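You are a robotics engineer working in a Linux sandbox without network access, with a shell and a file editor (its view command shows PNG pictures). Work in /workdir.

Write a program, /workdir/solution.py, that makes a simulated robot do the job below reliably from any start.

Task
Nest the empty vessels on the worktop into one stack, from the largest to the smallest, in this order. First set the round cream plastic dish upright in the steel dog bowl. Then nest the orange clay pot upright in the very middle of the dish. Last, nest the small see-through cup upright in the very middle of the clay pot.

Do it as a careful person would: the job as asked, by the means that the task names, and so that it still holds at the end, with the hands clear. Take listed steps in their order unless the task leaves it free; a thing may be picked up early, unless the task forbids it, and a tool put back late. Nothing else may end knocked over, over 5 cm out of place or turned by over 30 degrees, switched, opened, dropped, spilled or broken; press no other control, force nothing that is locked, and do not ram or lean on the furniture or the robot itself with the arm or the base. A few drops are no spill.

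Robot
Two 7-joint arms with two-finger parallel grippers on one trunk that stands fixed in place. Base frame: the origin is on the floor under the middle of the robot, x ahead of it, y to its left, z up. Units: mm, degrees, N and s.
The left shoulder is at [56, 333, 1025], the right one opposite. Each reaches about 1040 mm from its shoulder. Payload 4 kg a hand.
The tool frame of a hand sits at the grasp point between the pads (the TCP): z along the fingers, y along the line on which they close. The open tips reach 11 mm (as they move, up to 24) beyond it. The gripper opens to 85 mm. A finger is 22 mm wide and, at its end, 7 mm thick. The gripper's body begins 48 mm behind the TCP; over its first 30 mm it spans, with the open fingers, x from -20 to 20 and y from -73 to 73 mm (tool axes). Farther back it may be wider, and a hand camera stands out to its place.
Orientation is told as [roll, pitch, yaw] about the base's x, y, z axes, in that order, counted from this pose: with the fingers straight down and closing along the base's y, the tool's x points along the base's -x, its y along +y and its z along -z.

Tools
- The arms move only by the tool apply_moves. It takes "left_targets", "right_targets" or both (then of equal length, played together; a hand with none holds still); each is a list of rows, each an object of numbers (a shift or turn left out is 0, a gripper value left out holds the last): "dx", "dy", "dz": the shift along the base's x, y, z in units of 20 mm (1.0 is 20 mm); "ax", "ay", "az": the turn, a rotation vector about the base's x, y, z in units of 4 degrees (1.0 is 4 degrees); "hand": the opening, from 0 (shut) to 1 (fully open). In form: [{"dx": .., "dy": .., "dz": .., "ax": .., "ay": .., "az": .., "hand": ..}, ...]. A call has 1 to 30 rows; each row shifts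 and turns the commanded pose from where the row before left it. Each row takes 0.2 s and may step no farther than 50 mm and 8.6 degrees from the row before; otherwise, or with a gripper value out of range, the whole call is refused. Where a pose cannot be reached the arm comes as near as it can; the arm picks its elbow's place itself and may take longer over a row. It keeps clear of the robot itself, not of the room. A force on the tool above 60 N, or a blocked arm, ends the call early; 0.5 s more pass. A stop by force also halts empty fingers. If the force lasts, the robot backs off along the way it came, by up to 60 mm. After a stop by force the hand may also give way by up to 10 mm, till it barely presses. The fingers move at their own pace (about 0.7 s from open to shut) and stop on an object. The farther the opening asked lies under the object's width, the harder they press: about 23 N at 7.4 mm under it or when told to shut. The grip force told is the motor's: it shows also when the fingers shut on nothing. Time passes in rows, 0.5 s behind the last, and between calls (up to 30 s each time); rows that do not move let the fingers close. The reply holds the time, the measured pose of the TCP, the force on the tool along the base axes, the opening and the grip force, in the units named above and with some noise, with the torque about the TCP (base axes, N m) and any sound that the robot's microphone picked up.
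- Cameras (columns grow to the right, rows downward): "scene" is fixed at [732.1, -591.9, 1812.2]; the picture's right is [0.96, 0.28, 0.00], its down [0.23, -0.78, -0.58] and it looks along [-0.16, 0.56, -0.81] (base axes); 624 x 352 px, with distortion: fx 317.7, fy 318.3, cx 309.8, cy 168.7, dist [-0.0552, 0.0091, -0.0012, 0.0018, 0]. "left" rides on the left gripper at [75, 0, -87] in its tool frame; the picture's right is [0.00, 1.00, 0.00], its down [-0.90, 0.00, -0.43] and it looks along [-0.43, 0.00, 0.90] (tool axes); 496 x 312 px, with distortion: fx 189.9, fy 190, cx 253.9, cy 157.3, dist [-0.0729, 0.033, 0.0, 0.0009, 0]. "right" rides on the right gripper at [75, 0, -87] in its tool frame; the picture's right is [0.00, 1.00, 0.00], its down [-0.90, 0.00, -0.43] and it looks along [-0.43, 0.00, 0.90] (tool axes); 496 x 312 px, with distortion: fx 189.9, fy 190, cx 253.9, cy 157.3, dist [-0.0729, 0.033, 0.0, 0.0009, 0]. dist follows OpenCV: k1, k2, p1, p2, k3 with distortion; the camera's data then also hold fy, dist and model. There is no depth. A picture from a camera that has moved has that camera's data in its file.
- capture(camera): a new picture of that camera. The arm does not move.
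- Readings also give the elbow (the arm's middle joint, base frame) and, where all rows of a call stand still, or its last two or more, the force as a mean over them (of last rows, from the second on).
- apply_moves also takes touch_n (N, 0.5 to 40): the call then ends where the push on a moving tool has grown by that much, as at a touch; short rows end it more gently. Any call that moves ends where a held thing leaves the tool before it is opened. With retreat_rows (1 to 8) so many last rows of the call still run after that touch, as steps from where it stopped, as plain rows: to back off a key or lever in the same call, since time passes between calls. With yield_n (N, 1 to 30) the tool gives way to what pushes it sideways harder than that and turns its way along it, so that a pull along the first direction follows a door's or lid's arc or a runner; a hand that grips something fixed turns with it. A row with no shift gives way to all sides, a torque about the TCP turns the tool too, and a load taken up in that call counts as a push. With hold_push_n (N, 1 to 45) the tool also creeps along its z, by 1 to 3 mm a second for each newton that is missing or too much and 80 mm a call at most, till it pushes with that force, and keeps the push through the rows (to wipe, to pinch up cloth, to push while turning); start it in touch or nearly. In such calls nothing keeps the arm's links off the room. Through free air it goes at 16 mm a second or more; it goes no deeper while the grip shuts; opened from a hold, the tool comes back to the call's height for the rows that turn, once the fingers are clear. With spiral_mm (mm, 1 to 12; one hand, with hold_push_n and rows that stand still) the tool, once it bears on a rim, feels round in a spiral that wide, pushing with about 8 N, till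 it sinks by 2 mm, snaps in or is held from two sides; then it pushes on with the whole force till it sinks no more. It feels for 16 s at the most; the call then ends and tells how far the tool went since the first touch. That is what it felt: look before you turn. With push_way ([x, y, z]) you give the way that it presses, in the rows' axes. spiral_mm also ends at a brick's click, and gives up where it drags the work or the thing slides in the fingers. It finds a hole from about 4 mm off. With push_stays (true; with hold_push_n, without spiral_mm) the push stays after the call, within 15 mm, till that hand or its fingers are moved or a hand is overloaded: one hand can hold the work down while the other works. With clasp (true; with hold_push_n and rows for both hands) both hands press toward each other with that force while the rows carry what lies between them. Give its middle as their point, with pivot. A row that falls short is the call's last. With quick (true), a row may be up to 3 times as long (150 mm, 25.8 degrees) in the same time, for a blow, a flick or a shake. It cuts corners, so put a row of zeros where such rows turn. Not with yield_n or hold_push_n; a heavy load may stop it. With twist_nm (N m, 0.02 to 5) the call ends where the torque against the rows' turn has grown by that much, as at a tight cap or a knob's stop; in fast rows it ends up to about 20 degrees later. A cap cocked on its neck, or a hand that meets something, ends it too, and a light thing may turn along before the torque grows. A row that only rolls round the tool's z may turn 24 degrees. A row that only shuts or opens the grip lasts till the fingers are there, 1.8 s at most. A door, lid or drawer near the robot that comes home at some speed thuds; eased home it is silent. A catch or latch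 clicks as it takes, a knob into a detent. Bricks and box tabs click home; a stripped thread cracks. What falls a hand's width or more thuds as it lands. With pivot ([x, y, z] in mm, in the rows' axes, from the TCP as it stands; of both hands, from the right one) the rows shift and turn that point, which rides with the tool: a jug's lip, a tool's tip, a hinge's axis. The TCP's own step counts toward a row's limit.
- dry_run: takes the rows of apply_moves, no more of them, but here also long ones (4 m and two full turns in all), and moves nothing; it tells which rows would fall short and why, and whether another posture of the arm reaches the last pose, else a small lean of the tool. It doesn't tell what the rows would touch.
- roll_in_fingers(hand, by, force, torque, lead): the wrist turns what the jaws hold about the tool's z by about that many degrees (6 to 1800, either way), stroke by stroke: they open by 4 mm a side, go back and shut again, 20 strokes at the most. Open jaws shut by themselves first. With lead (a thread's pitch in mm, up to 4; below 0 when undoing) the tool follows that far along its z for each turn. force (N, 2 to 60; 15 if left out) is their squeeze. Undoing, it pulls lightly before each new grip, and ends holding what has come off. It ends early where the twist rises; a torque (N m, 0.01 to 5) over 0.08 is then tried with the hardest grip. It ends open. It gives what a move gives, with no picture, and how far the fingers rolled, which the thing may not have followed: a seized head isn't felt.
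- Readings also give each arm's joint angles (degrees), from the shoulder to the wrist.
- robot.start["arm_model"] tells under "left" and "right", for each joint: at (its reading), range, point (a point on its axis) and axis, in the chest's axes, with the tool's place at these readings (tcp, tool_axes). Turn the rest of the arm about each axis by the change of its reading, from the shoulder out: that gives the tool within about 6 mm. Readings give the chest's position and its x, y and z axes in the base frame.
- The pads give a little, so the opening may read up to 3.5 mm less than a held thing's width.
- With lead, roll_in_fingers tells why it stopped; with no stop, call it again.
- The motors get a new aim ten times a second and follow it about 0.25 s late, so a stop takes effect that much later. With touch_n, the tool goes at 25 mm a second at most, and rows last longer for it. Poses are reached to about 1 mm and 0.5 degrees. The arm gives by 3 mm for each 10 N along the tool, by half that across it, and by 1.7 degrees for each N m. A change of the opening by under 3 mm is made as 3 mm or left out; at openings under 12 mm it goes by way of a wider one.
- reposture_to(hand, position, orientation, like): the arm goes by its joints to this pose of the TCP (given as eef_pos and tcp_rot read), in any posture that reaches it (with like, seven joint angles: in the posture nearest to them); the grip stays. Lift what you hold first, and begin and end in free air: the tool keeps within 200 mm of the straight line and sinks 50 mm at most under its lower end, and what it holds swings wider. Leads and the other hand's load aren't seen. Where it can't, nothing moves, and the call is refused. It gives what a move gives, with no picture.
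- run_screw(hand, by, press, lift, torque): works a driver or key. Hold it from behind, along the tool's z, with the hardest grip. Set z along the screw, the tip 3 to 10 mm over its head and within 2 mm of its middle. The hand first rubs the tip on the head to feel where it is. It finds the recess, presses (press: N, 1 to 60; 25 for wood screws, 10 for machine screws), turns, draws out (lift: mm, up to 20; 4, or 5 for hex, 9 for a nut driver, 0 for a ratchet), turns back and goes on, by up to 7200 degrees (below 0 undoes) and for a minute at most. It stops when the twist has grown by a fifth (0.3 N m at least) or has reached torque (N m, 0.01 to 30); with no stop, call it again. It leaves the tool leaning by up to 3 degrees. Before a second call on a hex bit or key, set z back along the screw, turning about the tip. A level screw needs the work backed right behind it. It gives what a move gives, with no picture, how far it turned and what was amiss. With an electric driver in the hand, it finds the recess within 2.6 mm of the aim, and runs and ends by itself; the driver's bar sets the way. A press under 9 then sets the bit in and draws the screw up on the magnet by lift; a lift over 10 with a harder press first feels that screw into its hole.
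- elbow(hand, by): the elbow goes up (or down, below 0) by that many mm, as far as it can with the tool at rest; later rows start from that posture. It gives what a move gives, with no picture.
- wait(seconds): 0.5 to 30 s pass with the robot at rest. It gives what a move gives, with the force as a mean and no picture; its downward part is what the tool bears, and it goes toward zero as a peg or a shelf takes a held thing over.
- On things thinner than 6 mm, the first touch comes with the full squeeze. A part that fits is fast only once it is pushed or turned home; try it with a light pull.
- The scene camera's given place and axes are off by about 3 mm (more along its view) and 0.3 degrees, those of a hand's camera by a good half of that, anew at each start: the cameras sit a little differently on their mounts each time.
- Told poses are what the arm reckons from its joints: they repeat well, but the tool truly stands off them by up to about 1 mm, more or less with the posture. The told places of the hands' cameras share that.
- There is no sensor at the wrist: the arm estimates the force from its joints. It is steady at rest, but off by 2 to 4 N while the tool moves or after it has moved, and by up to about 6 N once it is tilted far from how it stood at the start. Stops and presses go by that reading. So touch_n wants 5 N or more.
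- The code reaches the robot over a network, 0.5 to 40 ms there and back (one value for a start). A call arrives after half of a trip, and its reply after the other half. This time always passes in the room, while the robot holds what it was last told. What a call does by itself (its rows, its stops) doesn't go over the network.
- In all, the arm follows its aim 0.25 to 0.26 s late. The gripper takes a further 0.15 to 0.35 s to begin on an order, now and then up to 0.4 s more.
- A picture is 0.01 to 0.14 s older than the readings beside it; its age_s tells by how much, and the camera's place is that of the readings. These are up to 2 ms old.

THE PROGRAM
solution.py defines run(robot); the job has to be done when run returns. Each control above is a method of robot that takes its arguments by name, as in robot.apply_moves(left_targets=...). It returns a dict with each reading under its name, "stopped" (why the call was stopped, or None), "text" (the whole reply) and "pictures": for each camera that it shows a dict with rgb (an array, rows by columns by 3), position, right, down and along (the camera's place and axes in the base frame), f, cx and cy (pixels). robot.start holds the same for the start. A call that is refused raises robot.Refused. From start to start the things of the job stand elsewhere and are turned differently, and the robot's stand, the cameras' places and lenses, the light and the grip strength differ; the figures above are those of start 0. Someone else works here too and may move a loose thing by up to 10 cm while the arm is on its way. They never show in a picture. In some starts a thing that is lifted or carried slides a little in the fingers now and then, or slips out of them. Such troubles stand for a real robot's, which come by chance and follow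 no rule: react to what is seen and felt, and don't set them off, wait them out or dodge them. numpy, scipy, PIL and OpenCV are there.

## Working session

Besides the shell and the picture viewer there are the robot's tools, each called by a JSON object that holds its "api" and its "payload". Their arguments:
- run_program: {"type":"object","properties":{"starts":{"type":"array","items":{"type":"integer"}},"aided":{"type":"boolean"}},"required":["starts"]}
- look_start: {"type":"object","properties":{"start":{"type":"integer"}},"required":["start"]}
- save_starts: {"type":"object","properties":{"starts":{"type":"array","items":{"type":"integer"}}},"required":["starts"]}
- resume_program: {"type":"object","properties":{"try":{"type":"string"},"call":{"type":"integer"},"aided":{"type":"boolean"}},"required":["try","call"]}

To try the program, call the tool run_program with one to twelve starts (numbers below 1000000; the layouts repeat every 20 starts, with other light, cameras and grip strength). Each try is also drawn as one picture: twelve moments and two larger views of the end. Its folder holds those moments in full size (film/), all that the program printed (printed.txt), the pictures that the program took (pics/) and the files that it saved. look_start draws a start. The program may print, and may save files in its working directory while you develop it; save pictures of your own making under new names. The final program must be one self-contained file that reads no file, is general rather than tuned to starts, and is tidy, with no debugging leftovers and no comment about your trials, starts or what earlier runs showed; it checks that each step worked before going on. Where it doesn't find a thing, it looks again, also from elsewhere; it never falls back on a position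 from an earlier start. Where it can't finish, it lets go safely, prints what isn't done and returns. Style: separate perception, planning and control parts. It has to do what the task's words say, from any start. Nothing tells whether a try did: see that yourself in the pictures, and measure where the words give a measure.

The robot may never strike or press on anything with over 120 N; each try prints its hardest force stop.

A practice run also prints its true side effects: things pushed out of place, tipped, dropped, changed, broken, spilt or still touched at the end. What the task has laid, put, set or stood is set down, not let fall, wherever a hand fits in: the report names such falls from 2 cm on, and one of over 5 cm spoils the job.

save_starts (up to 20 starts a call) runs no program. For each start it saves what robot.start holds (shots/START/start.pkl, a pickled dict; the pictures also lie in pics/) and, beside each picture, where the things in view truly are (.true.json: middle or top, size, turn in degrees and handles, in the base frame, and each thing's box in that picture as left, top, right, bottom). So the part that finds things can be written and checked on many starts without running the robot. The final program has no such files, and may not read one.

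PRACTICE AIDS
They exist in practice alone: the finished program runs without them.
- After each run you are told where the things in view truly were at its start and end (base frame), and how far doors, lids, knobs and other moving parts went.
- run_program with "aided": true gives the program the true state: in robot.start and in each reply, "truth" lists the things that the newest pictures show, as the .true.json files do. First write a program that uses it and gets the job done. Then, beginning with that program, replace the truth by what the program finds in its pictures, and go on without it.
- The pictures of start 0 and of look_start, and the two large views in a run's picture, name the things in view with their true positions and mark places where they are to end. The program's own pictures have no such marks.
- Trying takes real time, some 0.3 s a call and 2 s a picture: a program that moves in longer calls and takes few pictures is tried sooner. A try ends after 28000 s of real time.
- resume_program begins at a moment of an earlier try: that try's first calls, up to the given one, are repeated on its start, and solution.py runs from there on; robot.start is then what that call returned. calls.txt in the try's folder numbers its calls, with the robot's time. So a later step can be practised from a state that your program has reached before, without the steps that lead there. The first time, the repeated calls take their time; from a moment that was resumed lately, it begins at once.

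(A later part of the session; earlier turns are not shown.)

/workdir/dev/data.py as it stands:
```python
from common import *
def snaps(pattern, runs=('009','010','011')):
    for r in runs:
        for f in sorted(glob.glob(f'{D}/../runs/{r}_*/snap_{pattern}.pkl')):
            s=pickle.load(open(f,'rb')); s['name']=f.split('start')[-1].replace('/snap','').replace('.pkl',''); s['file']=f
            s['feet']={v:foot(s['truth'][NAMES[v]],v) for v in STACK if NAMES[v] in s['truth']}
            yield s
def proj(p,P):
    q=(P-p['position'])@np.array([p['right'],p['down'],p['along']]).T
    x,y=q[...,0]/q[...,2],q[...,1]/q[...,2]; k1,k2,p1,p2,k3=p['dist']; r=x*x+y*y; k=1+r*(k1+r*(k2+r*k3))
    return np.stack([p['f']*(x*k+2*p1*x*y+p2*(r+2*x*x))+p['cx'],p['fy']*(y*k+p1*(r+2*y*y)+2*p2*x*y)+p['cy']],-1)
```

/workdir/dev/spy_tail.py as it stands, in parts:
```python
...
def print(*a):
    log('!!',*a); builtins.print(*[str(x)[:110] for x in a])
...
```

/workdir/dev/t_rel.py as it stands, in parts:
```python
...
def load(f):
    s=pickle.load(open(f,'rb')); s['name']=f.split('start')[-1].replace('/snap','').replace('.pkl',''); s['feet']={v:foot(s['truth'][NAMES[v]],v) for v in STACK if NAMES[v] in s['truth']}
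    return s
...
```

```bash
cd /workdir && cat dev/parts/50_job.py dev/spy_tail.py dev/summ.py dev/belief.py
```

```text
# ----------------------------------------------------------------------------------------------
# The job
# ----------------------------------------------------------------------------------------------

ROUNDS = 24
OFF_MIDDLE = {DISH: 7.0, POT: 3.5, CUP: 3.5}  # how far a vessel may stand off the middle of the one below


class Scout:
    """Looks at the worktop, from the scene camera and with the hands, and keeps the room up to date."""

    def __init__(self, arms):
        self.arms = arms
        self.room = Room(np.array([750.0, 270.0, WORKTOP_Z]))
        self.knows_corner = False

    def view_from_above(self, target, distance, slant=0):
        look = plan_look(self.room, target, distance, slant)
        if look is None:
            raise Setback("no hand gets its camera over the place")
        hand, tool = look
        self.arms.come_over(hand, tool)
        self.arms.move(hand, [tool])
        return self.arms.view(hand)

    def views_of_worktop(self, guess):
        """Views from high up, one after the other: over a guess, if any, then all along the worktop."""
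        targets = [np.array([560.0, y, WORKTOP_Z]) for y in (-250, 100)]
        for target in ([] if guess is None else [guess.at]) + targets:
            yield self.view_from_above(on_worktop(target), 340)

    def note(self, view, vessels):
        """Follow up those of these vessels that are in sight, and return the ones that show."""
        shown = []
        for vessel in vessels:
            pose = self.room.vessels[vessel]
            if share_in_sight(view, vessel, pose, self.room.besides(vessel)) > 0.3:
                fit = track(view, self.room, vessel)
                steep = unit(view.eye - pose.at - vessel.height * UP)[2] > 0.5
                if fit.likeness > LIKELY and (steep or apart(fit.pose.at, pose.at) > 16):
                    self.room.vessels[vessel] = fit.pose
                if fit.likeness > STILL_THERE:
                    shown.append(vessel)
        return shown

    def find_corner(self, scene):
        for view in chain([scene], self.views_of_worktop(None)):
            corner = find_corner(view, self.room.corner, 300)
            if corner is not None:
                self.room.corner, self.knows_corner = corner, True
                return
        raise Setback("the corner with the iron's cord does not show")

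    def find(self, vessel, scene):
        """Seek a vessel all over the worktop, and in the bowl if it is not there."""
        known = self.room.vessels.pop(vessel, None)
        fit = find_on_worktop(scene, self.room, vessel)
        if fit.likeness > LIKELY:
            agrees = known and apart(known.at, fit.pose.at) < 20 and known.axis @ fit.pose.axis > 0.9
            self.room.vessels[vessel] = known if agrees else fit.pose
            return
        for view in self.views_of_worktop(known or fit.pose):
            fit = find_on_worktop(view, self.room, vessel)
            if fit.likeness < SURE and vessel is not BOWL:
                fit = best([fit, find_askew_in_bowl(view, self.room, vessel)])
            if fit.likeness > LIKELY:
                self.room.vessels[vessel] = fit.pose
                return
        raise Setback(f"the {vessel.name} is nowhere to be seen")

    def inspect_stack(self):
        """Look into the bowl from straight above. Returns the vessels that stand in it in their order."""
        view = self.view_from_above(self.room.vessels[BOWL].at + BOWL.height * UP, 230)
        if not self.note(view, [BOWL]):
            raise Setback("the dog bowl is not where it was")
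        stack = [BOWL]
        for vessel in STACK[1:]:
            fit = find_nested(view, self.room, vessel, stack[-1])
            if fit.likeness < LIKELY:
                break
            self.room.vessels[vessel] = fit.pose
            stack.append(vessel)
        return stack

    def survey(self):
        """Find all the vessels. Returns those that are stacked, from the bowl up."""
        for hand in SHOULDER:
            self.arms.park(hand)
        scene = self.arms.view("scene")
        if not self.knows_corner:
            self.find_corner(scene)
        self.find(BOWL, scene)
        stack = self.inspect_stack()
        seen_from_afar = search_around(scene, BOWL, self.room.vessels[BOWL], {}, 28)
        if seen_from_afar.likeness > LIKELY:
            scene.eye += self.room.vessels[BOWL].at - seen_from_afar.pose.at
        for vessel in (POT, CUP, DISH):
            if vessel not in stack:
                self.find(vessel, scene)
        return stack

    def look_closely(self, vessel):
        """Measure a vessel and what is around it from above, before a step is planned for it."""
        view = self.view_from_above(vessel.middle(self.room.vessels[vessel]), 270)
        corner = find_corner(view, self.room.corner, 30)
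        if corner is not None:
            self.room.corner = corner
        loose = [other for other in STACK[1:] if other is vessel or not self.room.is_in_bowl(other)]
        if vessel not in self.note(view, loose):
            del self.room.vessels[vessel]
            raise Setback(f"the {vessel.name} is not where it seemed to be")


class Handler:
    """Carries out one planned step with one hand, looking before it acts and after."""

    def __init__(self, scout, step):
        self.scout, self.arms, self.room, self.step = scout, scout.arms, scout.room, step
        self.hand, self.vessel = step.hand, step.vessel
        self.hold = None  # the tool in the vessel's frame while the hand holds it

    @property
    def pose(self):
        return self.arms.pose(self.hand) @ self.hold.inverse() if self.hold else self.room.vessels[self.vessel]

    def look(self):
        """Follow up the vessels in the hand's view. Returns those that show."""
        view, shown = self.arms.view(self.hand), []
        if self.hold:
            self.room.vessels[self.vessel] = self.pose
            fit = track_held(view, self.room, self.vessel)
            if fit.likeness < STILL_THERE:
                raise Setback(f"the {self.vessel.name} is not where the hand should hold it")
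            self.room.vessels[self.vessel] = fit.pose
            self.hold = fit.pose.inverse() @ self.arms.pose(self.hand)
        return self.scout.note(view, [vessel for vessel in STACK if not (self.hold and vessel is self.vessel)])

    def reach_in(self, entry, opening):
        """Bring the fingers to a pose in the vessel's frame, following the vessel on the way."""
        planned = self.pose
        self.arms.come_over(self.hand, (planned @ entry).backed(2 * APPROACH))
        self.arms.set_opening(self.hand, opening)
        self.arms.move(self.hand, [(planned @ entry).backed(2 * APPROACH)])
        self.look()
        for _ in range(3):
            aimed, tool = self.pose, self.pose @ entry
            if apart(planned.at, aimed.at) > 20 or entry_gap(self.room, self.vessel, tool.at, tool.axes, opening) < 0:
                raise Setback(f"the {self.vessel.name} or something near it has been moved")
            self.arms.move(self.hand, [tool.backed(APPROACH)])
            if self.vessel in self.look() and apart(aimed.at, self.pose.at) < 5:
                break
        else:
            raise Setback(f"the {self.vessel.name} does not show where it was")
        aimed = self.pose
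        self.arms.move(self.hand, [aimed @ entry], touch=8)
        if self.vessel not in self.look() or apart(aimed.at, self.pose.at) > 8:
            raise Setback(f"the {self.vessel.name} is not at the fingers")

    def back_out(self):
        self.arms.follow(self.hand, [self.arms.pose(self.hand).backed(2 * APPROACH)])

    def drag(self):
        shift = self.step.shift
        try:
            self.reach_in(self.step.entry, 0)
            self.arms.shift(self.hand, shift + Drag.PLAY * unit(shift), step=10)
            self.room.vessels[self.vessel] = self.pose.shifted(shift)
            self.arms.shift(self.hand, -Drag.PLAY * unit(shift), step=10)
        finally:
            self.back_out()

    def grip(self):
        grasp = self.step.grasp
        self.arms.set_opening(self.hand, grasp.tight)
        if not grasp.widths[0] <= self.arms.width(self.hand) <= grasp.widths[1]:
            raise Setback(f"the fingers missed the wall of the {self.vessel.name}")
        self.hold = self.pose.inverse() @ self.arms.pose(self.hand)
        self.look()

    def move_foot(self, place, **manner):
        self.arms.shift(self.hand, place - self.pose.at, **manner)

    def carry(self, place, turn):
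        """Lift the vessel clear and bring it upright over a place."""
        start, goal = carry_ends(self.room, replace(self.step, rest=place, turn=turn))
        self.move_foot(start.at, step=8)
        self.look()
        way = plan_carry(self.room, self.step, self.hold, self.pose, goal)
        if way is None:
            raise Setback(f"there is no free way for the {self.vessel.name}")
        self.arms.move(self.hand, way, step=20)

    def line_up(self):
        """Hover over the very middle of the vessel below."""
        below = self.step.below
        for _ in range(3):
            if below not in self.look():
                raise Setback(f"the {below.name} does not show under the {self.vessel.name}")
            floor = self.room.floor_of(below)
            if apart(self.pose.at, floor) < 15:
                return self.move_foot(hover_over(self.room, self.vessel, floor), within=1)
            self.carry(floor, 0)
        raise Setback(f"the {below.name} does not stay under the {self.vessel.name}")

    def touch_down(self, height):
        """Lower the vessel till it bears on what lies at this height."""
        self.arms.follow(self.hand, [self.arms.pose(self.hand).shifted((height - 4 - self.pose.at[2]) * UP)], 3, 6)
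        if self.pose.at[2] > height + 12:
            raise Setback(f"the {self.vessel.name} caught on something on its way down")

    def lower_into(self, below):
        floor = self.room.floor_of(below)
        self.move_foot(floor + LOW * UP, touch=8, within=1.5)
        if below in self.look() and apart(self.room.floor_of(below), floor) < 5:
            floor = self.room.floor_of(below)
        self.move_foot(np.append(floor[:2], self.pose.at[2]), within=1)
        self.touch_down(floor[2])

    def put_back(self, place):
        """After a setback, set down what the hand still holds."""
        try:
            self.look()
            self.carry(place, 0)
            self.touch_down(place[2])
        except Setback:
            if self.arms.width(self.hand) >= self.step.grasp.widths[0]:
                self.arms.follow(self.hand, [self.arms.pose(self.hand).shifted((WORKTOP_Z - self.pose.at[2]) * UP)], 5, 6)

    def transfer(self):
        step, origin = self.step, self.pose.at
        try:
            self.reach_in(step.grasp.tool, step.grasp.loose)
            self.grip()
            if apart(origin, step.rest) > 20 or not step.below:
                self.carry(step.rest, step.turn)
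            if step.below:
                if self.pose.at[2] > step.rest[2] + LOW:
                    self.line_up()
                self.lower_into(step.below)
            else:
                self.touch_down(WORKTOP_Z)
        except Setback:
            if self.hold:
                self.put_back(origin)
            raise
        finally:
            if self.hold:
                self.room.vessels[self.vessel], self.hold = self.pose, None
                self.arms.set_opening(self.hand, step.grasp.release)
            self.back_out()


def first_amiss(room, stack, leeway):
    """The lowest vessel that is not yet in the very middle of the one below it, or None."""
    for below, vessel in zip(STACK, STACK[1:]):
        if vessel not in stack:
            return vessel
        allowed = OFF_MIDDLE[vessel] * (leeway if vessel is stack[-1] else leeway + 0.6)
        if apart(room.vessels[vessel].at, room.vessels[below].at) > allowed:
            return vessel
    return None


def run(robot):
    arms = Arms(robot)
    scout = Scout(arms)
    room, amiss = scout.room, DISH
    for number in range(ROUNDS + 1):
        try:
            stack = scout.survey()
            amiss = first_amiss(room, stack, 1 + number / ROUNDS)
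            if amiss is None or number == ROUNDS:
                break
            if amiss in stack[:-1]:
                step = plan_setting_aside(room, stack[-1])
            else:
                if amiss not in stack:
                    scout.look_closely(amiss)
                step = plan_step(room, amiss, STACK[STACK.index(amiss) - 1])
            if step is None:
                raise Setback(f"no way to get at the {amiss.name} is found")
            handler = Handler(scout, step)
            handler.drag() if isinstance(step, Drag) else handler.transfer()
        except Setback as setback:
            print(f"Looking again: {setback}.")
    for hand in SHOULDER:
        arms.park(hand)
    print("The stack is complete." if amiss is None else f"Not done: the {amiss.name} is not nested.")


# ---- dev only: logging wrapper
import pickle, time, builtins, sys as _sys
def log(*a):
    with open('log.txt','a') as f: builtins.print(*a,file=f)
def print(*a):
    log('!!',*a); builtins.print(*[str(x)[:110] for x in a])
NAMES={BOWL:'dog bowl',DISH:'soaking dish',POT:'clay pot',CUP:'dosing cup'}
def _where():
    f=_sys._getframe(2); names=[]
    while f:
        n=f.f_code.co_name
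        if n in ('survey','inspect_stack','look_closely','find','find_corner','reach_in','grip','carry','line_up','lower_into','put_back','touch_down','drag','back_out'): names.append(n)
        f=f.f_back
    return names[0] if names else ''
class Spy:
    def __init__(s,robot):
        s.r=robot; s.start=robot.start; s.Refused=robot.Refused; s.T={}; s.n=0; s.last=robot.start; s.eat(robot.start)
    def eat(s,r):
        if 'time' in r: s.last=r
        for t in r.get('truth',[]):
            if t['name'] in NAMES.values():
                o=s.T.get(t['name'])
                if not o or np.abs(np.array(o['centre'])-t['centre']).max()>1.5 or abs(o['tilt']-t['tilt'])>1: log('      *',t['name'],[int(v) for v in t['centre']],'tilt',t['tilt'],t['foot_top_z'])
                s.T[t['name']]=t
    def __getattr__(s,name):
        def f(**kw):
            r=getattr(s.r,name)(**kw); w=_where()
            if name=='capture':
                pickle.dump(dict(pic=r['pictures'][kw['camera']],cam=kw['camera'],tag=w,truth={**s.T,**{t['name']:t for t in r.get('truth',[])}},room=(SC[0].room.corner,{v.name:(p.at,p.axes) for v,p in SC[0].room.vessels.items()}),readings={k:v for k,v in s.last.items() if k not in('pictures','truth','arm_model')}),open('snap_%03d_%s_%s.pkl'%(s.n,kw['camera'],w),'wb')); log('  snap',s.n,kw['camera'],w); s.n+=1
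            elif name!='dry_run':
                h=kw.get('hand') or ('left' if 'left_targets' in kw else 'right')
                log('  t%.1f'%r['time'],w,name[:4],h[0],np.round(r[h+'_eef_pos']).astype(int),'F',r[h+'_force'],'w',r[h+'_width'],(r['stopped'] or '')[:70],{k:v for k,v in r.items() if 'short' in k or 'sound' in k or 'hear' in k} or '')
            s.eat(r); return r
        return f
SC=[]
def _wrap(name):
    g=globals()[name]
    def f(view,room,vessel,*a):
        was=room.vessels.get(vessel); r=g(view,room,vessel,*a)
        if r.pose is not None: log('      ',name,vessel.name,'%.2f'%r.likeness,r.pose.at.round(1),'tilt %.0f'%r.pose.tilt,'d %.1f'%apart(was.at,r.pose.at) if was else '')
        return r
    globals()[name]=f
for _n in ('track','track_held','find_nested','find_on_worktop','find_askew_in_bowl'): _wrap(_n)
_hinit=Handler.__init__
def _init(self,scout,step):
    _hinit(self,scout,step)
    if isinstance(step,Drag): log('== DRAG',step.vessel.name,step.hand,step.shift.round(),'corner',scout.room.corner)
    else: log('== MOVE',step.vessel.name,step.hand,'lean %.0f'%(180-(self.pose@step.grasp.tool).tilt),'turn',step.turn,self.pose.at.round(),'->',step.rest.round(),step.below and step.below.name)
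Handler.__init__=_init
_sinit=Scout.__init__
def _init2(self,arms): _sinit(self,arms); SC.append(self)
Scout.__init__=_init2
_run=run
def run(robot):
    spy=Spy(robot); _run(spy); log('END',spy.last['time'])
import sys,glob,re,os,ast,numpy as np
for d in sorted(glob.glob('/workdir/runs/'+sys.argv[1]+'_start*'),key=lambda d:int(d.split('start')[1])):
    if not os.path.exists(d+'/log.txt'): continue
    L=open(d+'/log.txt').read().split('\n'); T={}; steps=[]; low={}; notes=[]
    for l in L:
        m=re.match(r'\s+\* (.+?) (\[.*?\]) tilt (\S+) (\[.*\])',l)
        if m: T[m[1]]=(np.array(ast.literal_eval(m[2])),float(m[3]))
        if l.startswith('== '): w=l.split(); steps.append(('d' if w[1]=='DRAG' else {'dish':'D','clay':'P','cup':'C'}[w[2]]+('a' if l.endswith('None') else ''))+('l' if ' left' in l else 'r'))
        if l.startswith('!!') and 'complete' not in l: steps.append('!'); notes.append(l[17:110])
        m=re.match(r'\s+(track_held|find_nested) (.+?) (\d\.\d\d)',l)
        if m and m[1]=='track_held': low[m[2][-3:]]=min(low.get(m[2][-3:],1),float(m[3]))
    N=[float(m[1]) for l in L for m in [re.match(r'\s+find_nested .+? (\d\.\d\d)',l)] if m]
    print(d.split('start')[1],L[-2],' '.join(steps),'held',*low.values(),'nest %.2f|%.2f'%(max([x for x in N if x<.42],default=0),min([x for x in N if x>=.42],default=1)))
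    for n in notes: print('      ',n)
from t_rel import *
def bel(f,k=1):
    s=pickle.load(open(f,'rb')); s['name']=f.split('start')[-1].replace('/snap','').replace('.pkl',''); return s
if __name__=='__main__':
    ims=[]; k=int(sys.argv[2])
    for f in sum([sorted(glob.glob(a)) for a in sys.argv[3:]],[]):
        s=bel(f); n=int(f.split('snap_')[1][:3]); nx=glob.glob(os.path.dirname(f)+'/snap_%03d_*'%(n+1)); room=(bel(nx[0]) if nx else s)['room'][1]
        view=view_of(s); P={v:Pose(*room[v.name]) for v in STACK if v.name in room}
        ims.append(draw(s,view,P,k=k))
    grid_out(ims,int(sys.argv[1]))
```

```bash
cd /workdir && cut -c1-170 runs/013_start42/log.txt | head -150
```

```text
      * soaking dish [795, 275, 934] tilt 0 [910.0, 959.0]
      * dog bowl [497, -232, 937] tilt 0 [910.0, 965.0]
      * clay pot [506, 159, 950] tilt 0 [910.0, 991.0]
      * dosing cup [700, 54, 939] tilt 0 [910.0, 968.0]
  t2.5 survey repo l [ 368  287 1216] F [-1.2, -1.5, -3.1] w 85.2 stopped (left hand): the arm was blocked; the commanded pose is now th 
!! Looking again: the left arm was held up: stopped (left hand): the arm was blocked; the commanded pose is now the measured one.
  t9.0 survey repo l [ 337  369 1280] F [-2.0, -1.1, 0.8] w 85.2  
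  t16.9 survey repo r [ 220 -630 1170] F [0.4, 0.5, -0.9] w 85.2  
  snap 0 scene survey
       find_on_worktop dog bowl 0.51 [ 491.5 -232.5  910. ] tilt 0 
  t23.1 inspect_stack repo r [ 476 -290 1140] F [-0.7, -2.0, -0.7] w 85.2  
  t24.1 inspect_stack appl r [ 476 -289 1095] F [-0.2, 0.4, -0.7] w 85.2  
  snap 1 right inspect_stack
       track dog bowl 0.79 [ 496.2 -231.3  910. ] tilt 0 d 4.9
       find_nested dish 0.20 [ 485.5 -227.5  914. ] tilt 0 
       find_on_worktop clay pot 0.69 [502.5 163.9 910. ] tilt 0 
       find_on_worktop cup 0.55 [697.   57.8 910. ] tilt 0 
       find_on_worktop dish 0.58 [791.9 277.9 910. ] tilt 0 
  t28.7 look_closely appl r [ 476 -289 1141] F [-1.0, -0.4, -1.4] w 85.2  
  t33.2 look_closely repo r [ 219 -630 1171] F [1.7, 0.2, 0.2] w 85.2  
  t36.0 look_closely repo l [ 604  287 1140] F [-0.7, 0.3, -1.2] w 85.2  
  t37.3 look_closely appl l [ 699  277 1090] F [-1.3, -0.3, -0.4] w 85.2  
  snap 2 left look_closely
       track dish 0.44 [793.4 278.4 910. ] tilt 0 d 1.6
       track cup 0.37 [699.2  60.8 910. ] tilt 0 d 3.7
== DRAG dish left [ -76. -105.    0.] corner [789. 279. 910.]
  t44.5 reach_in appl l [ 603  287 1140] F [-0.8, -1.0, -0.9] w 85.2  
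  t51.1 reach_in repo l [ 565  300 1140] F [0.6, 1.5, -0.5] w 85.2  
  t53.0 reach_in appl l [ 565  300 1140] F [1.6, 2.5, -1.6] w 0.0  
  t55.2 reach_in appl l [ 740  204 1023] F [-0.9, 1.2, 0.9] w 0.0  
  snap 3 left reach_in
       track dish 0.51 [793.6 275.7 910. ] tilt 0 d 2.7
  t56.4 reach_in appl l [758 228 991] F [0.6, 0.0, -1.1] w 0.0  
  snap 4 left reach_in
       track dish 0.48 [794.1 275.  910. ] tilt 0 d 0.9
  t59.7 reach_in appl l [778 252 959] F [-1.6, -1.2, 0.7] w 0.0  
  snap 5 left reach_in
       track dish 0.44 [794.5 272.7 910. ] tilt 0 d 2.3
  t63.9 drag appl l [696 139 959] F [1.1, 1.4, 0.1] w 0.0  
      * soaking dish [719, 177, 935] tilt 1 [909.0, 961.0]
  t64.6 drag appl l [701 147 959] F [-0.3, 0.0, -1.0] w 0.0  
  t65.7 back_out appl l [ 663   95 1023] F [1.6, 1.0, -0.8] w 0.0  
  t68.6 survey appl l [ 516  224 1140] F [1.1, 0.3, -0.7] w 0.0  
  t75.9 survey repo l [ 338  369 1279] F [-1.3, 0.3, -1.0] w 0.0  
  snap 6 scene survey
       find_on_worktop dog bowl 0.51 [ 491.5 -231.1  910. ] tilt 0 
  t82.2 inspect_stack repo r [ 481 -288 1140] F [-0.6, -1.6, -1.2] w 85.2  
  t83.1 inspect_stack appl r [ 481 -288 1096] F [-0.1, 0.6, -0.6] w 85.2  
  snap 7 right inspect_stack
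       track dog bowl 0.79 [ 495.9 -231.3  910. ] tilt 0 d 0.3
       find_nested dish 0.20 [ 489.1 -223.7  914. ] tilt 0 d 453.3
       find_on_worktop clay pot 0.69 [502.5 162.1 910. ] tilt 0 
       find_on_worktop cup 0.58 [697.4  56.6 910. ] tilt 0 
       find_on_worktop dish 0.57 [714.8 179.2 910. ] tilt 0 
  t88.6 look_closely appl r [ 481 -288 1140] F [-0.7, -0.6, -2.2] w 85.2  
  t93.2 look_closely repo r [ 219 -630 1170] F [1.2, -0.6, -0.4] w 85.2  
  t95.9 look_closely repo l [ 529  215 1141] F [-1.1, -1.8, -0.7] w 0.0  
  t97.4 look_closely appl l [ 661  182 1105] F [-2.6, -0.5, 0.3] w 0.0  
  snap 8 left look_closely
       track dish 0.49 [719.3 180.1 910. ] tilt 0 d 12.7
       track cup 0.39 [698.9  59.1 910. ] tilt 0 d 2.3
== MOVE dish left lean 20 turn 0.0 [719. 180. 910.] -> [ 496. -231.  914.] dog bowl
  t101.5 reach_in appl l [ 529  214 1139] F [-0.6, 0.7, -0.5] w 0.0  
  t106.6 reach_in repo l [ 583  210 1140] F [-3.6, 1.3, -2.1] w 0.0  
  t107.9 reach_in appl l [ 583  210 1140] F [-3.5, 1.1, -2.1] w 26.0  
  t109.2 reach_in appl l [ 625  200 1051] F [-2.4, 0.3, 0.4] w 26.0  
  snap 9 left reach_in
       track dish 0.49 [718.8 179.8 910. ] tilt 0 d 0.6
       track clay pot 0.52 [510.9 159.2 910. ] tilt 0 d 9.6
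       track cup 0.36 [699.3  58.  910. ] tilt 0 d 2.3
  t111.5 reach_in appl l [ 639  197 1009] F [0.2, 0.0, -0.3] w 26.0  
  snap 10 left reach_in
       track dish 0.44 [718.1 180.3 910. ] tilt 0 d 0.9
       track cup 0.36 [698.4  58.5 910. ] tilt 0 d 1.6
  t115.4 reach_in appl l [653 194 967] F [-1.1, 0.6, -0.6] w 26.0  
  snap 11 left reach_in
       track dish 0.39 [719.1 179.3 910. ] tilt 0 d 1.4
  t117.8 grip appl l [653 194 968] F [-1.3, 0.6, -0.4] w 6.5  
  snap 12 left grip
       track_held dish 0.42 [716.4 181.7 910. ] tilt 0 d 2.2
  t119.4 carry appl l [654 194 991] F [-1.5, -0.4, -3.4] w 6.5  
      * soaking dish [719, 179, 959] tilt 1 [933.0, 984.0]
  snap 13 left carry
       track_held dish 0.43 [717.6 181.9 933.5] tilt 0 d 0.9
  t126.6 carry appl l [ 461 -165 1046] F [-1.4, 0.7, -0.7] w 6.5  
      * soaking dish [526, -180, 1014] tilt 1 [988.0, 1039.0]
  t128.2 carry appl l [ 432 -220 1038] F [-2.1, -0.3, -0.8] w 6.5  
      * soaking dish [496, -236, 1005] tilt 1 [980.0, 1031.0]
  snap 14 left line_up
       track_held dish 0.43 [ 496.4 -232.8  980.6] tilt 0 d 0.7
       track dog bowl 0.46 [ 494.7 -220.8  910. ] tilt 0 d 10.6
  t130.5 line_up appl l [ 430 -208 1039] F [-0.7, -1.1, -1.4] w 6.5  
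      * soaking dish [494, -223, 1006] tilt 1 [981.0, 1032.0]
  t133.1 lower_into appl l [ 430 -208  986] F [-1.2, -1.6, -0.6] w 6.5  
      * soaking dish [495, -224, 953] tilt 1 [928.0, 979.0]
  snap 15 left lower_into
       track_held dish 0.55 [ 494.8 -221.3  928.8] tilt 0 d 0.5
       track dog bowl 0.46 [ 493.  -233.6  910. ] tilt 0 d 12.9
  t135.5 lower_into appl l [ 430 -208  987] F [-1.1, -1.6, -0.6] w 6.5  
  t137.6 touch_down appl l [ 430 -208  972] F [-0.7, 1.1, 1.1] w 6.5 stopped in row 7 (left hand): the force on the tool changed by as much 
      * soaking dish [495, -224, 939] tilt 1 [913.0, 965.0]
  t138.9  appl l [ 430 -208  971] F [-0.3, 1.2, 0.0] w 13.9  
      * soaking dish [493, -224, 938] tilt 0 [914.0, 963.0]
      * dog bowl [495, -232, 937] tilt 0 [910.0, 965.0]
  t140.1 back_out appl l [ 399 -202 1056] F [-0.2, -0.4, -2.2] w 13.9  
  t141.8 survey appl l [ 344  -81 1140] F [-1.1, -0.3, -1.3] w 13.9  
  t145.7 survey repo l [ 337  369 1280] F [-0.1, -0.8, 0.0] w 13.9  
  snap 16 scene survey
       find_on_worktop dog bowl 0.60 [ 490.  -232.1  910. ] tilt 0 
  t151.6 inspect_stack repo r [ 478 -290 1140] F [0.2, -0.2, -0.4] w 85.2  
  t152.5 inspect_stack appl r [ 478 -290 1097] F [-1.7, -1.0, -0.7] w 85.2  
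  snap 17 right inspect_stack
       track dog bowl 0.75 [ 494.5 -231.1  910. ] tilt 0 d 2.9
       find_nested dish 0.72 [ 492.3 -222.9  914. ] tilt 0 d 2.8
       find_nested clay pot 0.00 [ 472.3 -222.9  918. ] tilt 0 d 384.0
       find_on_worktop clay pot 0.70 [502.7 163.1 910. ] tilt 0 
       find_on_worktop cup 0.55 [697.   57.6 910. ] tilt 0 
!! Looking again: no way to get at the dish is found.
  t163.5 survey appl r [ 478 -290 1140] F [-0.2, 0.7, -1.9] w 85.2  
  t168.0 survey repo r [ 219 -630 1170] F [1.0, -0.6, -0.2] w 85.2  
  snap 18 scene survey
       find_on_worktop dog bowl 0.60 [ 490.  -232.1  910. ] tilt 0 
  t173.9 inspect_stack repo r [ 480 -288 1140] F [-0.6, -1.5, -0.6] w 85.2  
  t174.8 inspect_stack appl r [ 478 -288 1095] F [0.5, 0.9, 0.7] w 85.2  
  snap 19 right inspect_stack
       track dog bowl 0.76 [ 494.2 -230.8  910. ] tilt 0 d 0.4
       find_nested dish 0.73 [ 492. -223.  914.] tilt 0 d 0.3
       find_nested clay pot 0.00 [ 472. -223.  918.] tilt 0 d 384.2
       find_on_worktop clay pot 0.69 [502.5 163.5 910. ] tilt 0 
       find_on_worktop cup 0.55 [696.7  57.5 910. ] tilt 0 
  t177.4 look_closely appl r [ 478 -288 1140] F [0.3, -0.6, -1.2] w 85.2  
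  t181.9 look_closely repo r [ 219 -631 1170] F [1.0, -0.4, -0.9] w 85.2  
  t185.9 look_closely repo l [ 460  130 1140] F [-1.3, 2.9, 0.7] w 13.9  
  t186.6 look_closely appl l [ 460  130 1122] F [-1.0, -0.8, 0.4] w 13.9  
  snap 20 left look_closely
       track clay pot 0.58 [504.2 160.3 910. ] tilt 0 d 6.8
       track cup 0.36 [697.1  57.  910. ] tilt 0 d 0.8
== MOVE clay pot right lean 12 turn 0.0 [504. 160. 910.] -> [ 492. -223.  918.] dish
  t188.0 reach_in appl l [ 460  130 1140] F [-1.0, 0.2, -2.5] w 13.9  
  t191.8 reach_in repo l [ 338  369 1280] F [-0.9, -1.3, -0.1] w 13.9  
  t197.2 reach_in repo r [ 414   15 1139] F [0.1, -0.7, 0.6] w 85.2  
  t199.0 reach_in appl r [ 414   14 1140] F [0.0, -0.4, -0.3] w 25.7  
  t200.8 reach_in appl r [ 517  114 1087] F [-0.3, -0.3, -0.7] w 26.0  
  snap 21 right reach_in
       track clay pot 0.84 [505.3 160.6 910. ] tilt 0 d 1.1
       track cup 0.46 [700.5  53.7 910. ] tilt 0 d 5.4
  t202.5 reach_in appl r [ 524  121 1043] F [-0.5, -1.7, 0.6] w 26.0  
  snap 22 right reach_in
       track clay pot 0.79 [505.2 160.3 910. ] tilt 0 d 0.3
       track cup 0.44 [701.2  53.  910. ] tilt 0 d 1.0
```

```bash
cd /workdir && cat dev/t_rel.py | head -40; cat dev/pdev.py dev/common.py dev/tplan.py
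```

```text
from pdev import *
import sys
from multiprocessing import Pool
def load(f):
    s=pickle.load(open(f,'rb')); s['name']=f.split('start')[-1].replace('/snap','').replace('.pkl',''); s['feet']={v:foot(s['truth'][NAMES[v]],v) for v in STACK if NAMES[v] in s['truth']}
    return s
def job(f):
    s=load(f); view=view_of(s); out={}
    for v,z in zip(STACK,(910,914,918,922)):
        if v not in s['feet'] or apart(s['feet'][v],s['feet'][BOWL])>20 or abs(s['feet'][v][2]-z)>1.5: continue
        oth={u:Pose.upright(f) for u,f in s['feet'].items() if u is not v}; p=Pose.upright(np.append(s['feet'][v][:2],z))
        g=places_around(p.at+[2,1,0],20,4); q,sc=search(view,v,g,alike(np.eye(3),g),oth,2.5)
        out[v.name]=((q.at-p.at)[:2],sc)
    return s['name'],out
if __name__=='__main__':
    F=[f for f in sorted(glob.glob('../runs/01[01]_*/snap_*.pkl')) if f.endswith(('_left.pkl','_leftgate.pkl'))]
    R=Pool(2).map(job,F)
    print(load(F[0])['truth']['clay pot'])
    for a,b in zip(STACK[1:],STACK):
        for tag in ('left','leftgate'):
            d=np.array([np.append(o[a.name][0]-o[b.name][0],o[a.name][0]) for n,o in R if a.name in o and b.name in o and n.endswith(tag)])
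            e=np.hypot(d[:,0],d[:,1]); print(a.name,b.name,tag,len(d),'rel %.1f %.1f %.1f'%(np.median(e),np.percentile(e,90),e.max()),'abs %.1f %.1f'%(np.median(np.hypot(d[:,2],d[:,3])),np.hypot(d[:,2],d[:,3]).max()))
    for n,o in R:
        if len(o)==4 and n.endswith('left'): print(n,*['%s %5.1f %5.1f (%.2f) |'%(k[-4:],*v[0],v[1]) for k,v in o.items()])
from data import *
from PIL import Image
def tool_of(s):
    r=s['readings']; h=s['cam']
    return Pose(np.array(r[h+'_eef_pos']),Rotation.from_euler('xyz',r[h+'_tcp_rot'],degrees=True).as_matrix()@FINGERS_DOWN),r[h+'_width']
def view_of(s):
    if s['cam']=='scene': return View(s['pic'])
    t,w=tool_of(s); return View(s['pic'],[t.points(b) for b in finger_hulls(w)])
def draw(s,view,poses,k=2,col=(0,255,0),im=None):
    if im is None:
        im=cv2.resize(s['pic']['rgb'],None,fx=k,fy=k,interpolation=cv2.INTER_CUBIC)
        m=cv2.resize(view.layers[...,3],None,fx=k,fy=k)<0.5; im[m]=im[m]//2+np.uint8([90,0,90])
        cv2.putText(im,s['name'],(3,14),0,0.5,(255,0,255),1)
    for v,p in poses.items():
        c,_,sh=outline(v,p.at[None],p.axes[None],view.eye); uv=(view.project(c[0])+0.5)*k-0.5
        for i in np.nonzero(sh[0])[0]: cv2.circle(im,uv[i].round().astype(int).tolist(),1,col,-1)
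    return im
def grid_out(ims,cols,out='/tmp/a.png'):
    h=max(i.shape[0] for i in ims); w=max(i.shape[1] for i in ims); rows=-(-len(ims)//cols)
    M=np.zeros((rows*h,cols*w,3),np.uint8)
    for k,i in enumerate(ims): M[k//cols*h:k//cols*h+i.shape[0],k%cols*w:k%cols*w+i.shape[1]]=i
    Image.fromarray(M).save(out)
import json,glob,pickle,time,os
D=os.path.dirname(os.path.abspath(__file__))
src=''.join(open(f).read() for f in sorted(glob.glob(D+'/parts/*.py')))
exec(compile(src,'solution','exec'))
NAMES={BOWL:'dog bowl',DISH:'soaking dish',POT:'clay pot',CUP:'dosing cup'}
def start_truth(s):
    th={}
    for c in ['left','right','scene']:
        for t in json.load(open(f'{D}/../shots/{s}/pics/000_{c}.true.json'))['things']: th[t['name']]=t
    return th
def foot(t,v): return np.array(t['centre'][:2]+[(t['foot_top_z'][0]+t['foot_top_z'][1]-v.height)/2])
def true_room(s):
    th=start_truth(s); room=Room(on_worktop(th['soaking dish']['centre']))
    for v in STACK: room.vessels[v]=Pose.upright(on_worktop(th[NAMES[v]]['centre']))
    return room
from common import *
import sys
from multiprocessing import Pool
def job(s):
    room=true_room(s); out=f'{s}: '
    h,tool=plan_look(room,room.vessels[BOWL].at+55*UP,230); out+=f'look {h[0]} {180-tool.tilt:.0f}'
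    for v,below in zip(STACK[1:],STACK):
        for _ in range(5):
            t0=time.time(); st=plan_step(room,v,below); dt=time.time()-t0
            if st is None: out+=' | NONE'; break
            if isinstance(st,Drag):
                e=room.vessels[v]@st.entry
                stops=between([e.backed(90),e,e.shifted(st.shift),e.shifted(st.shift).backed(90)],10,5)
                g=room.gap(*arrays(stops),hand_balls(0),v).min()
                room.vessels[v]=room.vessels[v].shifted(st.shift)
                out+=f' | drag {st.hand[0]} {np.round(st.shift[:2])} lean {180-e.tilt:.0f} gap {g:.0f} st {strain_along(st.hand,stops):.1f} ({dt:.1f}s)'
            else:
                way=plan_carry(room,st,st.grasp.tool,*carry_ends(room,st)); z=np.array([(w@st.grasp.tool.inverse()).at[2] for w in way])-910
                out+=f' | {st.vessel.name[-3:]}{"" if st.below else " aside"} {st.hand[0]} L{180-st.grasp.tool.tilt:.0f} T{st.turn:.0f} hi {(z>50).sum()}/{len(z)} ({dt:.1f}s)'
                room.vessels[st.vessel]=Pose.upright(st.rest)
                if st.below: break
    return out
if __name__=='__main__':
    print('\n'.join(Pool(2).map(job,list(map(int,sys.argv[1:])) or range(20))))
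```

```bash
cd /workdir && ls runs/013_start42 | grep -v snap; ls runs/013_start42/film; head -12 runs/013_start42/calls.txt | cut -c1-400; python3 - <<'E'
import pickle,glob
for s in range(20):
    d=pickle.load(open(f'/workdir/shots/{s}/start.pkl','rb'))
    print(s,[int(v) for v in d['left_eef_pos']],[int(v) for v in d['left_joint angles']],[int(v) for v in d['left_elbow']],'|',[int(v) for v in d['right_eef_pos']],[int(v) for v in d['right_joint angles']])
E
```

```text
calls.txt
film
film.png
log.txt
pics
printed.txt
solution.py
00_0s.png
01_23s.png
02_51s.png
03_76s.png
04_96s.png
05_127s.png
06_163s.png
07_199s.png
08_247s.png
09_279s.png
10_335s.png
11_393s.png
1 2.5 s reposture_to
2 9.0 s reposture_to
3 16.9 s reposture_to
4 16.9 s capture
5 23.1 s reposture_to
6 24.1 s apply_moves
7 24.1 s capture
8 28.7 s apply_moves
9 33.2 s reposture_to
10 36.0 s reposture_to
11 37.3 s apply_moves
12 37.3 s capture
0 [381, 257, 1181] [-50, 19, -90, 77, 19, 101, 144] [134, 439, 1425] | [361, -105, 1206] [31, 9, -6, 66, 1, 104, 142]
1 [346, 146, 1181] [31, 4, -1, 77, 0, 98, 147] [88, 319, 1444] | [350, -137, 1209] [25, 6, -9, 70, 1, 103, 145]
2 [311, 211, 1205] [80, -7, 46, 82, 5, 103, 146] [59, 383, 1442] | [370, -65, 1181] [40, 13, 0, 65, 0, 100, 139]
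3 [294, 234, 1256] [64, -7, 34, 73, 4, 113, 151] [44, 378, 1443] | [364, -91, 1181] [37, 10, 0, 69, 0, 99, 142]
4 [322, 194, 1220] [45, -1, 17, 76, 0, 105, 152] [57, 341, 1445] | [364, -97, 1182] [36, 10, -1, 70, 0, 99, 142]
5 [342, 155, 1221] [36, 4, 5, 70, 0, 106, 148] [86, 316, 1444] | [340, -159, 1181] [28, 2, -2, 79, 0, 98, 149]
6 [328, 185, 1209] [34, 0, 6, 76, 0, 103, 151] [61, 335, 1445] | [346, -147, 1181] [32, 4, 0, 77, 0, 98, 147]
7 [338, 163, 1221] [21, 3, -10, 70, 0, 105, 148] [84, 327, 1444] | [347, -143, 1211] [25, 5, -8, 70, 0, 104, 146]
8 [392, 240, 1181] [-17, 6, -37, 75, 4, 98, 160] [102, 350, 1443] | [347, -141, 1181] [32, 4, 0, 76, 0, 98, 147]
9 [330, 180, 1182] [26, 0, -1, 81, 0, 98, 151] [61, 336, 1446] | [349, -136, 1181] [32, 5, 0, 76, 0, 98, 146]
10 [335, 171, 1181] [21, 1, -9, 80, 0, 98, 150] [69, 331, 1445] | [345, -149, 1182] [31, 3, 0, 77, 0, 98, 147]
11 [372, 269, 1181] [-56, 20, -96, 79, 20, 102, 144] [126, 452, 1422] | [372, -55, 1181] [39, 14, -1, 64, 0, 101, 138]
12 [350, 135, 1181] [29, 5, -5, 75, 0, 98, 146] [97, 316, 1443] | [351, -133, 1206] [31, 6, -2, 70, 0, 103, 146]
13 [395, 233, 1182] [-22, 8, -46, 74, 6, 99, 157] [112, 360, 1440] | [370, -69, 1182] [37, 13, -3, 66, 1, 100, 139]
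14 [327, 184, 1241] [24, 1, -4, 69, 0, 109, 151] [70, 332, 1444] | [350, -138, 1182] [31, 5, -2, 76, 0, 98, 146]
15 [334, 172, 1204] [29, 1, 0, 75, 0, 102, 150] [71, 329, 1445] | [370, -68, 1181] [37, 13, -3, 66, 0, 100, 139]
16 [340, 158, 1206] [22, 3, -10, 73, 0, 103, 148] [84, 325, 1445] | [362, -104, 1181] [35, 9, -1, 71, 0, 99, 143]
17 [366, 278, 1182] [-64, 10, -87, 80, 10, 99, 158] [78, 398, 1439] | [369, -69, 1182] [37, 13, -3, 66, 0, 100, 139]
18 [317, 201, 1251] [45, -1, 18, 69, 0, 111, 153] [58, 338, 1446] | [364, -95, 1182] [36, 10, -1, 70, 0, 99, 142]
19 [316, 202, 1249] [43, -1, 17, 70, 0, 111, 153] [57, 340, 1445] | [359, -108, 1181] [35, 8, -1, 72, 0, 99, 143]
```

```bash
cd /workdir && cat runs/013_start42/printed.txt | cut -c1-300; ls runs/013_start42/pics | head; python3 - <<'E'
import pickle,glob,json
d=pickle.load(open(f'/workdir/shots/2/start.pkl','rb'))
print(d['arm_model']['left'])
E
```

```text
Looking again: the left arm was held up: stopped (left hand): the arm was blocked; the commanded pose is now t
Looking again: no way to get at the dish is found.
Looking again: the cup is not where the hand should hold it.
Looking again: the cup is not at the fingers.
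The stack is complete.
000_left.json
000_left.png
000_right.json
000_right.png
000_scene.json
000_scene.png
006_scene.json
006_scene.png
010_right.json
010_right.png
{'at': [80.69, -7.94, 46.51, 82.2, 5.92, 103.12, 146.91], 'range': [[-175.0, 175.0], [-126.0, 126.0], [-175.0, 175.0], [2.0, 145.0], [-175.0, 175.0], [-117.0, 117.0], [-175.0, 175.0]], 'point': [[60.0, 330.0, -128.4], [65.3, 330.9, 0.0], [66.9, 360.6, 208.4], [58.6, 384.0, 417.4], [225.0, 268.0, 465.7], [311.3, 211.5, 489.9], [311.4, 211.3, 322.4]], 'axis': [[0.0, 0.0, -1.0], [0.9868, 0.1618, 0.0], [-0.0224, 0.1363, 0.9904], [0.563, 0.8204, -0.1002], [0.8155, -0.5317, 0.2286], [0.5461, 0.8377, 0.0002], [0.0015, -0.0007, -1.0]], 'slides': [False, False, False, False, False, False, False], 'tcp': [311.6, 211.1, 180.4], 'tool_axes': [[-1.0, 0.0002, -0.0015], [0.0002, 1.0, -0.0007], [0.0015, -0.0007, -1.0]]}
```

View /workdir/runs/013_start42/film/00_0s.png

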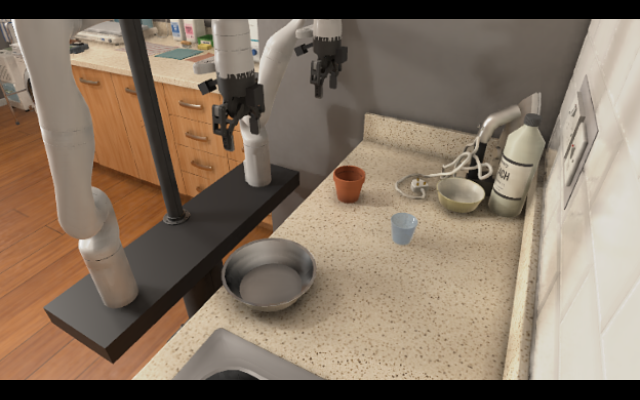

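```bash
cd /workdir && cp solution.py /tmp/sol_spy.py && cat > solution.py <<'E'
def run(robot):
    s=robot.start
    print(s['text'][:900])
E
for s in 44 45 51; do echo "--- $s"; awk '/== MOVE clay pot.*dish$/{p=1} p' runs/013_start$s/log.txt | grep -E "MOVE|\* clay|\* soak|track_held clay|track dish|find_nested (dish|clay)|touch_down|  appl|!!" | sed -e 's/ tilt 0//; s/stopped in row.*/STOP/' | awk '/track dish/{q=1} q' | tail -n +2 | head -22 | cut -c1-110; done
```

```text
--- 44
       track_held clay pot 0.76 [555.6 137.1 910. ] d 1.1
      * clay pot [558, 135, 975] tilt 1 [934.0, 1016.0]
       track_held clay pot 0.74 [555.9 137.9 934.2] d 0.5
      * clay pot [506, -253, 1022] tilt 3 [978.0, 1066.0]
       track_held clay pot 0.69 [ 502.4 -251.4  980.7] d 1.0
       track dish 0.71 [ 501.5 -250.4  914. ] d 5.4
      * clay pot [505, -252, 974] tilt 3 [930.0, 1018.0]
       track_held clay pot 0.66 [ 501.  -249.8  932.6] d 0.8
       track dish 0.72 [ 501.5 -250.1  914. ] d 0.3
  t239.8 touch_down appl r [ 512 -293 1007] F [-1.2, 0.1, -0.4] w 6.8 STOP
      * clay pot [506, -252, 960] tilt 3 [916.0, 1004.0]
  t241.2  appl r [ 511 -293 1007] F [-1.3, 0.1, -0.9] w 13.9  
      * clay pot [506, -252, 958] [918.0, 999.0]
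       find_nested dish 0.61 [ 500.7 -252.2  914. ] d 2.2
       find_nested clay pot 0.71 [ 504.5 -252.9  918. ] d 3.8
== MOVE cup right lean 18 turn 0.0 [683.  54. 910.] -> [ 505. -253.  922.] clay pot
       track dish 0.71 [ 500.6 -250.9  914. ] d 1.3
       track dish 0.73 [ 500.6 -251.4  914. ] d 0.5
  t298.4 touch_down appl r [ 506 -256  988] F [-1.0, 1.0, 4.0] w 38.4  
  t300.4  appl r [ 506 -257  984] F [-0.9, 0.3, -3.1] w 12.9  
       find_nested dish 0.61 [ 500.6 -252.4  914. ] d 1.0
       find_nested clay pot 0.72 [ 504.6 -252.6  918. ] d 0.6
--- 45
      * clay pot [610, 22, 950] [910.0, 991.0]
       track_held clay pot 0.67 [607.4  26.4 910. ] d 7.0
      * clay pot [611, 23, 973] tilt 3 [929.0, 1017.0]
       track_held clay pot 0.63 [607.3  26.5 932.6] d 0.2
      * clay pot [644, -319, 1022] tilt 3 [978.0, 1066.0]
       track_held clay pot 0.64 [ 640.7 -315.9  981.5] d 0.2
       track dish 0.69 [ 640.9 -317.3  914. ] d 8.3
      * clay pot [644, -320, 973] tilt 3 [929.0, 1017.0]
       track_held clay pot 0.62 [ 641.1 -317.   932.8] d 0.2
       track dish 0.64 [ 641.2 -317.4  914. ] d 0.3
  t195.7 touch_down appl r [ 623 -287 1009] F [-1.4, 0.3, 1.2] w 3.6 STOP
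      * clay pot [644, -320, 960] tilt 3 [916.0, 1003.0]
  t197.0  appl r [ 623 -288 1009] F [-1.1, -0.1, -0.4] w 13.9  
      * clay pot [645, -320, 958] [918.0, 999.0]
       find_nested dish 0.65 [ 641.2 -316.5  914. ] d 0.9
       find_nested clay pot 0.69 [ 642.8 -318.5  918. ] d 1.8
== MOVE cup right lean 6 turn 0.0 [669. -92. 910.] -> [ 643. -318.  922.] clay pot
       track dish 0.54 [ 642.3 -313.1  914. ] d 3.6
       track dish 0.62 [ 641.3 -309.8  914. ] d 3.4
!! Looking again: the cup or something near it has been moved.
       find_nested dish 0.62 [ 641.5 -317.9  914. ] d 8.1
       find_nested clay pot 0.69 [ 642.9 -318.5  918. ] d 3.9
--- 51
       track dish 0.53 [ 546.8 -112.1  914. ] d 1.0
      * clay pot [552, 92, 951] [910.0, 991.0]
       track_held clay pot 0.79 [552.5  91.  910. ] d 3.8
      * clay pot [552, 91, 974] [934.0, 1015.0]
       track_held clay pot 0.79 [552.5  90.2 934. ] d 0.2
      * clay pot [546, -111, 1021] [980.0, 1062.0]
       track_held clay pot 0.79 [ 547.1 -112.   980.5] d 0.1
       track dish 0.77 [ 548. -111.  914.] d 1.6
      * clay pot [547, -109, 1022] [981.0, 1063.0]
      * clay pot [547, -111, 1021] [980.0, 1061.0]
      * clay pot [548, -110, 973] [933.0, 1014.0]
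       track_held clay pot 0.80 [ 548.6 -110.7  933.2] d 0.2
       track dish 0.75 [ 548.3 -111.   914. ] d 0.3
  t170.0 touch_down appl l [ 562  -72 1007] F [0.1, -1.2, -0.2] w 4.1 STOP
      * clay pot [547, -110, 959] [918.0, 999.0]
  t171.7  appl l [ 562  -72 1007] F [-0.3, -1.2, -0.5] w 14.0  
      * clay pot [547, -112, 958] [918.0, 999.0]
       find_nested dish 0.71 [ 546.7 -111.6  914. ] d 1.7
       find_nested clay pot 0.73 [ 547.4 -112.9  918. ] d 2.3
== MOVE cup left lean 18 turn 0.0 [760. 113. 910.] -> [ 547. -113.  922.] clay pot
       track dish 0.63 [ 548.7 -110.3  914. ] d 2.4
       track dish 0.76 [ 548.4 -111.   914. ] d 0.8
```

{"api": "resume_program", "payload": {"try": "013_start42", "call": 1}}

```text
start 42: the program ran to its end; ended at 2 s after 0 calls; force stops 0; side effects: none; picture: runs/014_start42/film.png
truly, at the start (base frame, mm): soaking dish middle [795.0, 275.0, 934.0], turned -90.0 degrees; dog bowl middle [497.0, -232.0, 937.0], turned -100.0 degrees; clay pot middle [506.0, 159.0, 950.0], turned 168.0 degrees; dosing cup middle [700.0, 54.0, 939.0], turned 87.0 degrees; washer programme dial middle [405.0, -106.0, 809.0], turned to 0.0 degrees (shut 0.0, open 315.0); iron plug middle [674.0, 301.0, 925.0], turned -140.0 degrees; washer start key middle [404.0, -196.0, 796.0], slid to -0.0 (shut 0.0, open 2.0); soap drawer middle [482.0, 257.0, 790.0], slid to 0.0 (shut 0.0, open 190.0); washer delay key middle [403.0, 0.0, 790.0], slid to -0.0 (shut 0.0, open 2.0); washer temperature key middle [403.0, 126.0, 790.0], slid to -0.0 (shut 0.0, open 2.0); washer extra rinse key middle [403.0, 48.0, 790.0], slid to -0.0 (shut 0.0, open 2.0); iron cord middle [757.0, 326.0, 991.0]; washer spin key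 middle [403.0, 91.0, 790.0], slid to -0.0 (shut 0.0, open 2.0)
truly, at the end (base frame, mm): soaking dish middle [795.0, 275.0, 934.0], turned -90.0 degrees; dog bowl middle [497.0, -232.0, 937.0], turned -100.0 degrees; clay pot middle [506.0, 159.0, 950.0], turned 168.0 degrees; dosing cup middle [700.0, 54.0, 939.0], turned 87.0 degrees; washer programme dial middle [405.0, -106.0, 809.0], turned to 0.0 degrees (shut 0.0, open 315.0); washer start key middle [404.0, -196.0, 796.0], slid to -0.0 (shut 0.0, open 2.0); washer delay key middle [403.0, 0.0, 790.0], slid to -0.0 (shut 0.0, open 2.0); washer extra rinse key middle [403.0, 48.0, 790.0], slid to -0.0 (shut 0.0, open 2.0); iron plug middle [674.0, 301.0, 925.0], turned -140.0 degrees; washer spin key middle [403.0, 91.0, 790.0], slid to -0.0 (shut 0.0, open 2.0); soap drawer middle [482.0, 257.0, 790.0], slid to 0.0 (shut 0.0, open 190.0)
truly, parts that move: washer programme dial turns from 0 (shut) to 315 (open) degrees: 0 at the start, 0 to 0 on the way, 0 at the end; washer start key slides from 0 (shut) to 2 (open) mm: -0 at the start, -0 to -0 on the way, -0 at the end; soap drawer slides from 0 (shut) to 190 (open) mm: 0 at the start, 0 to 0 on the way, 0 at the end; washer delay key slides from 0 (shut) to 2 (open) mm: -0 at the start, -0 to -0 on the way, -0 at the end; washer temperature key slides from 0 (shut) to 2 (open) mm: -0 at the start, -0 to -0 on the way, -0 at the end; washer extra rinse key slides from 0 (shut) to 2 (open) mm: -0 at the start, -0 to -0 on the way, -0 at the end; washer spin key slides from 0 (shut) to 2 (open) mm: -0 at the start, -0 to -0 on the way, -0 at the end
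time: 2.5
left_eef_pos: [368.1, 286.6, 1216.2]
left_tcp_rot: [-3.4, -2.5, 26.2]
left_force: [-1.2, -1.5, -3.1]
left_wrist_torque: [0.25, -0.35, 0.07]
left_width: 85.2
left_grip_force: 0.0
left_joint angles: [107.8, -23.3, 64.3, 78.8, 23.1, 106.1, 116.7]
left_elbow: [117.9, 480.9, 1413.1]
right_eef_pos: [361.0, -105.5, 1182.2]
right_tcp_rot: [0.0, 0.0, 0.0]
right_force: [-0.3, -1.6, -0.3]
right_wrist_torque: [0.23, 0.0, -0.08]
right_width: 85.2
right_grip_force: 0.2
right_joint angles: [35.3, 9.0, -1.5, 71.7, 0.3, 99.3, 143.1]
right_elbow: [115.9, -297.2, 1440.0]
the left upper arm leant on something, up to 56 N
chest position: [0.1, -0.0, 1024.9]
chest axes: [[1.0, 0.0001, -0.0001], [-0.0001, 1.0, 0.0002], [0.0001, -0.0002, 1.0]]
hardest press of base, trunk or arm so far: 50 N
stops so far: 1
stopped (left hand): the arm was blocked; the commanded pose is now the measured one
```

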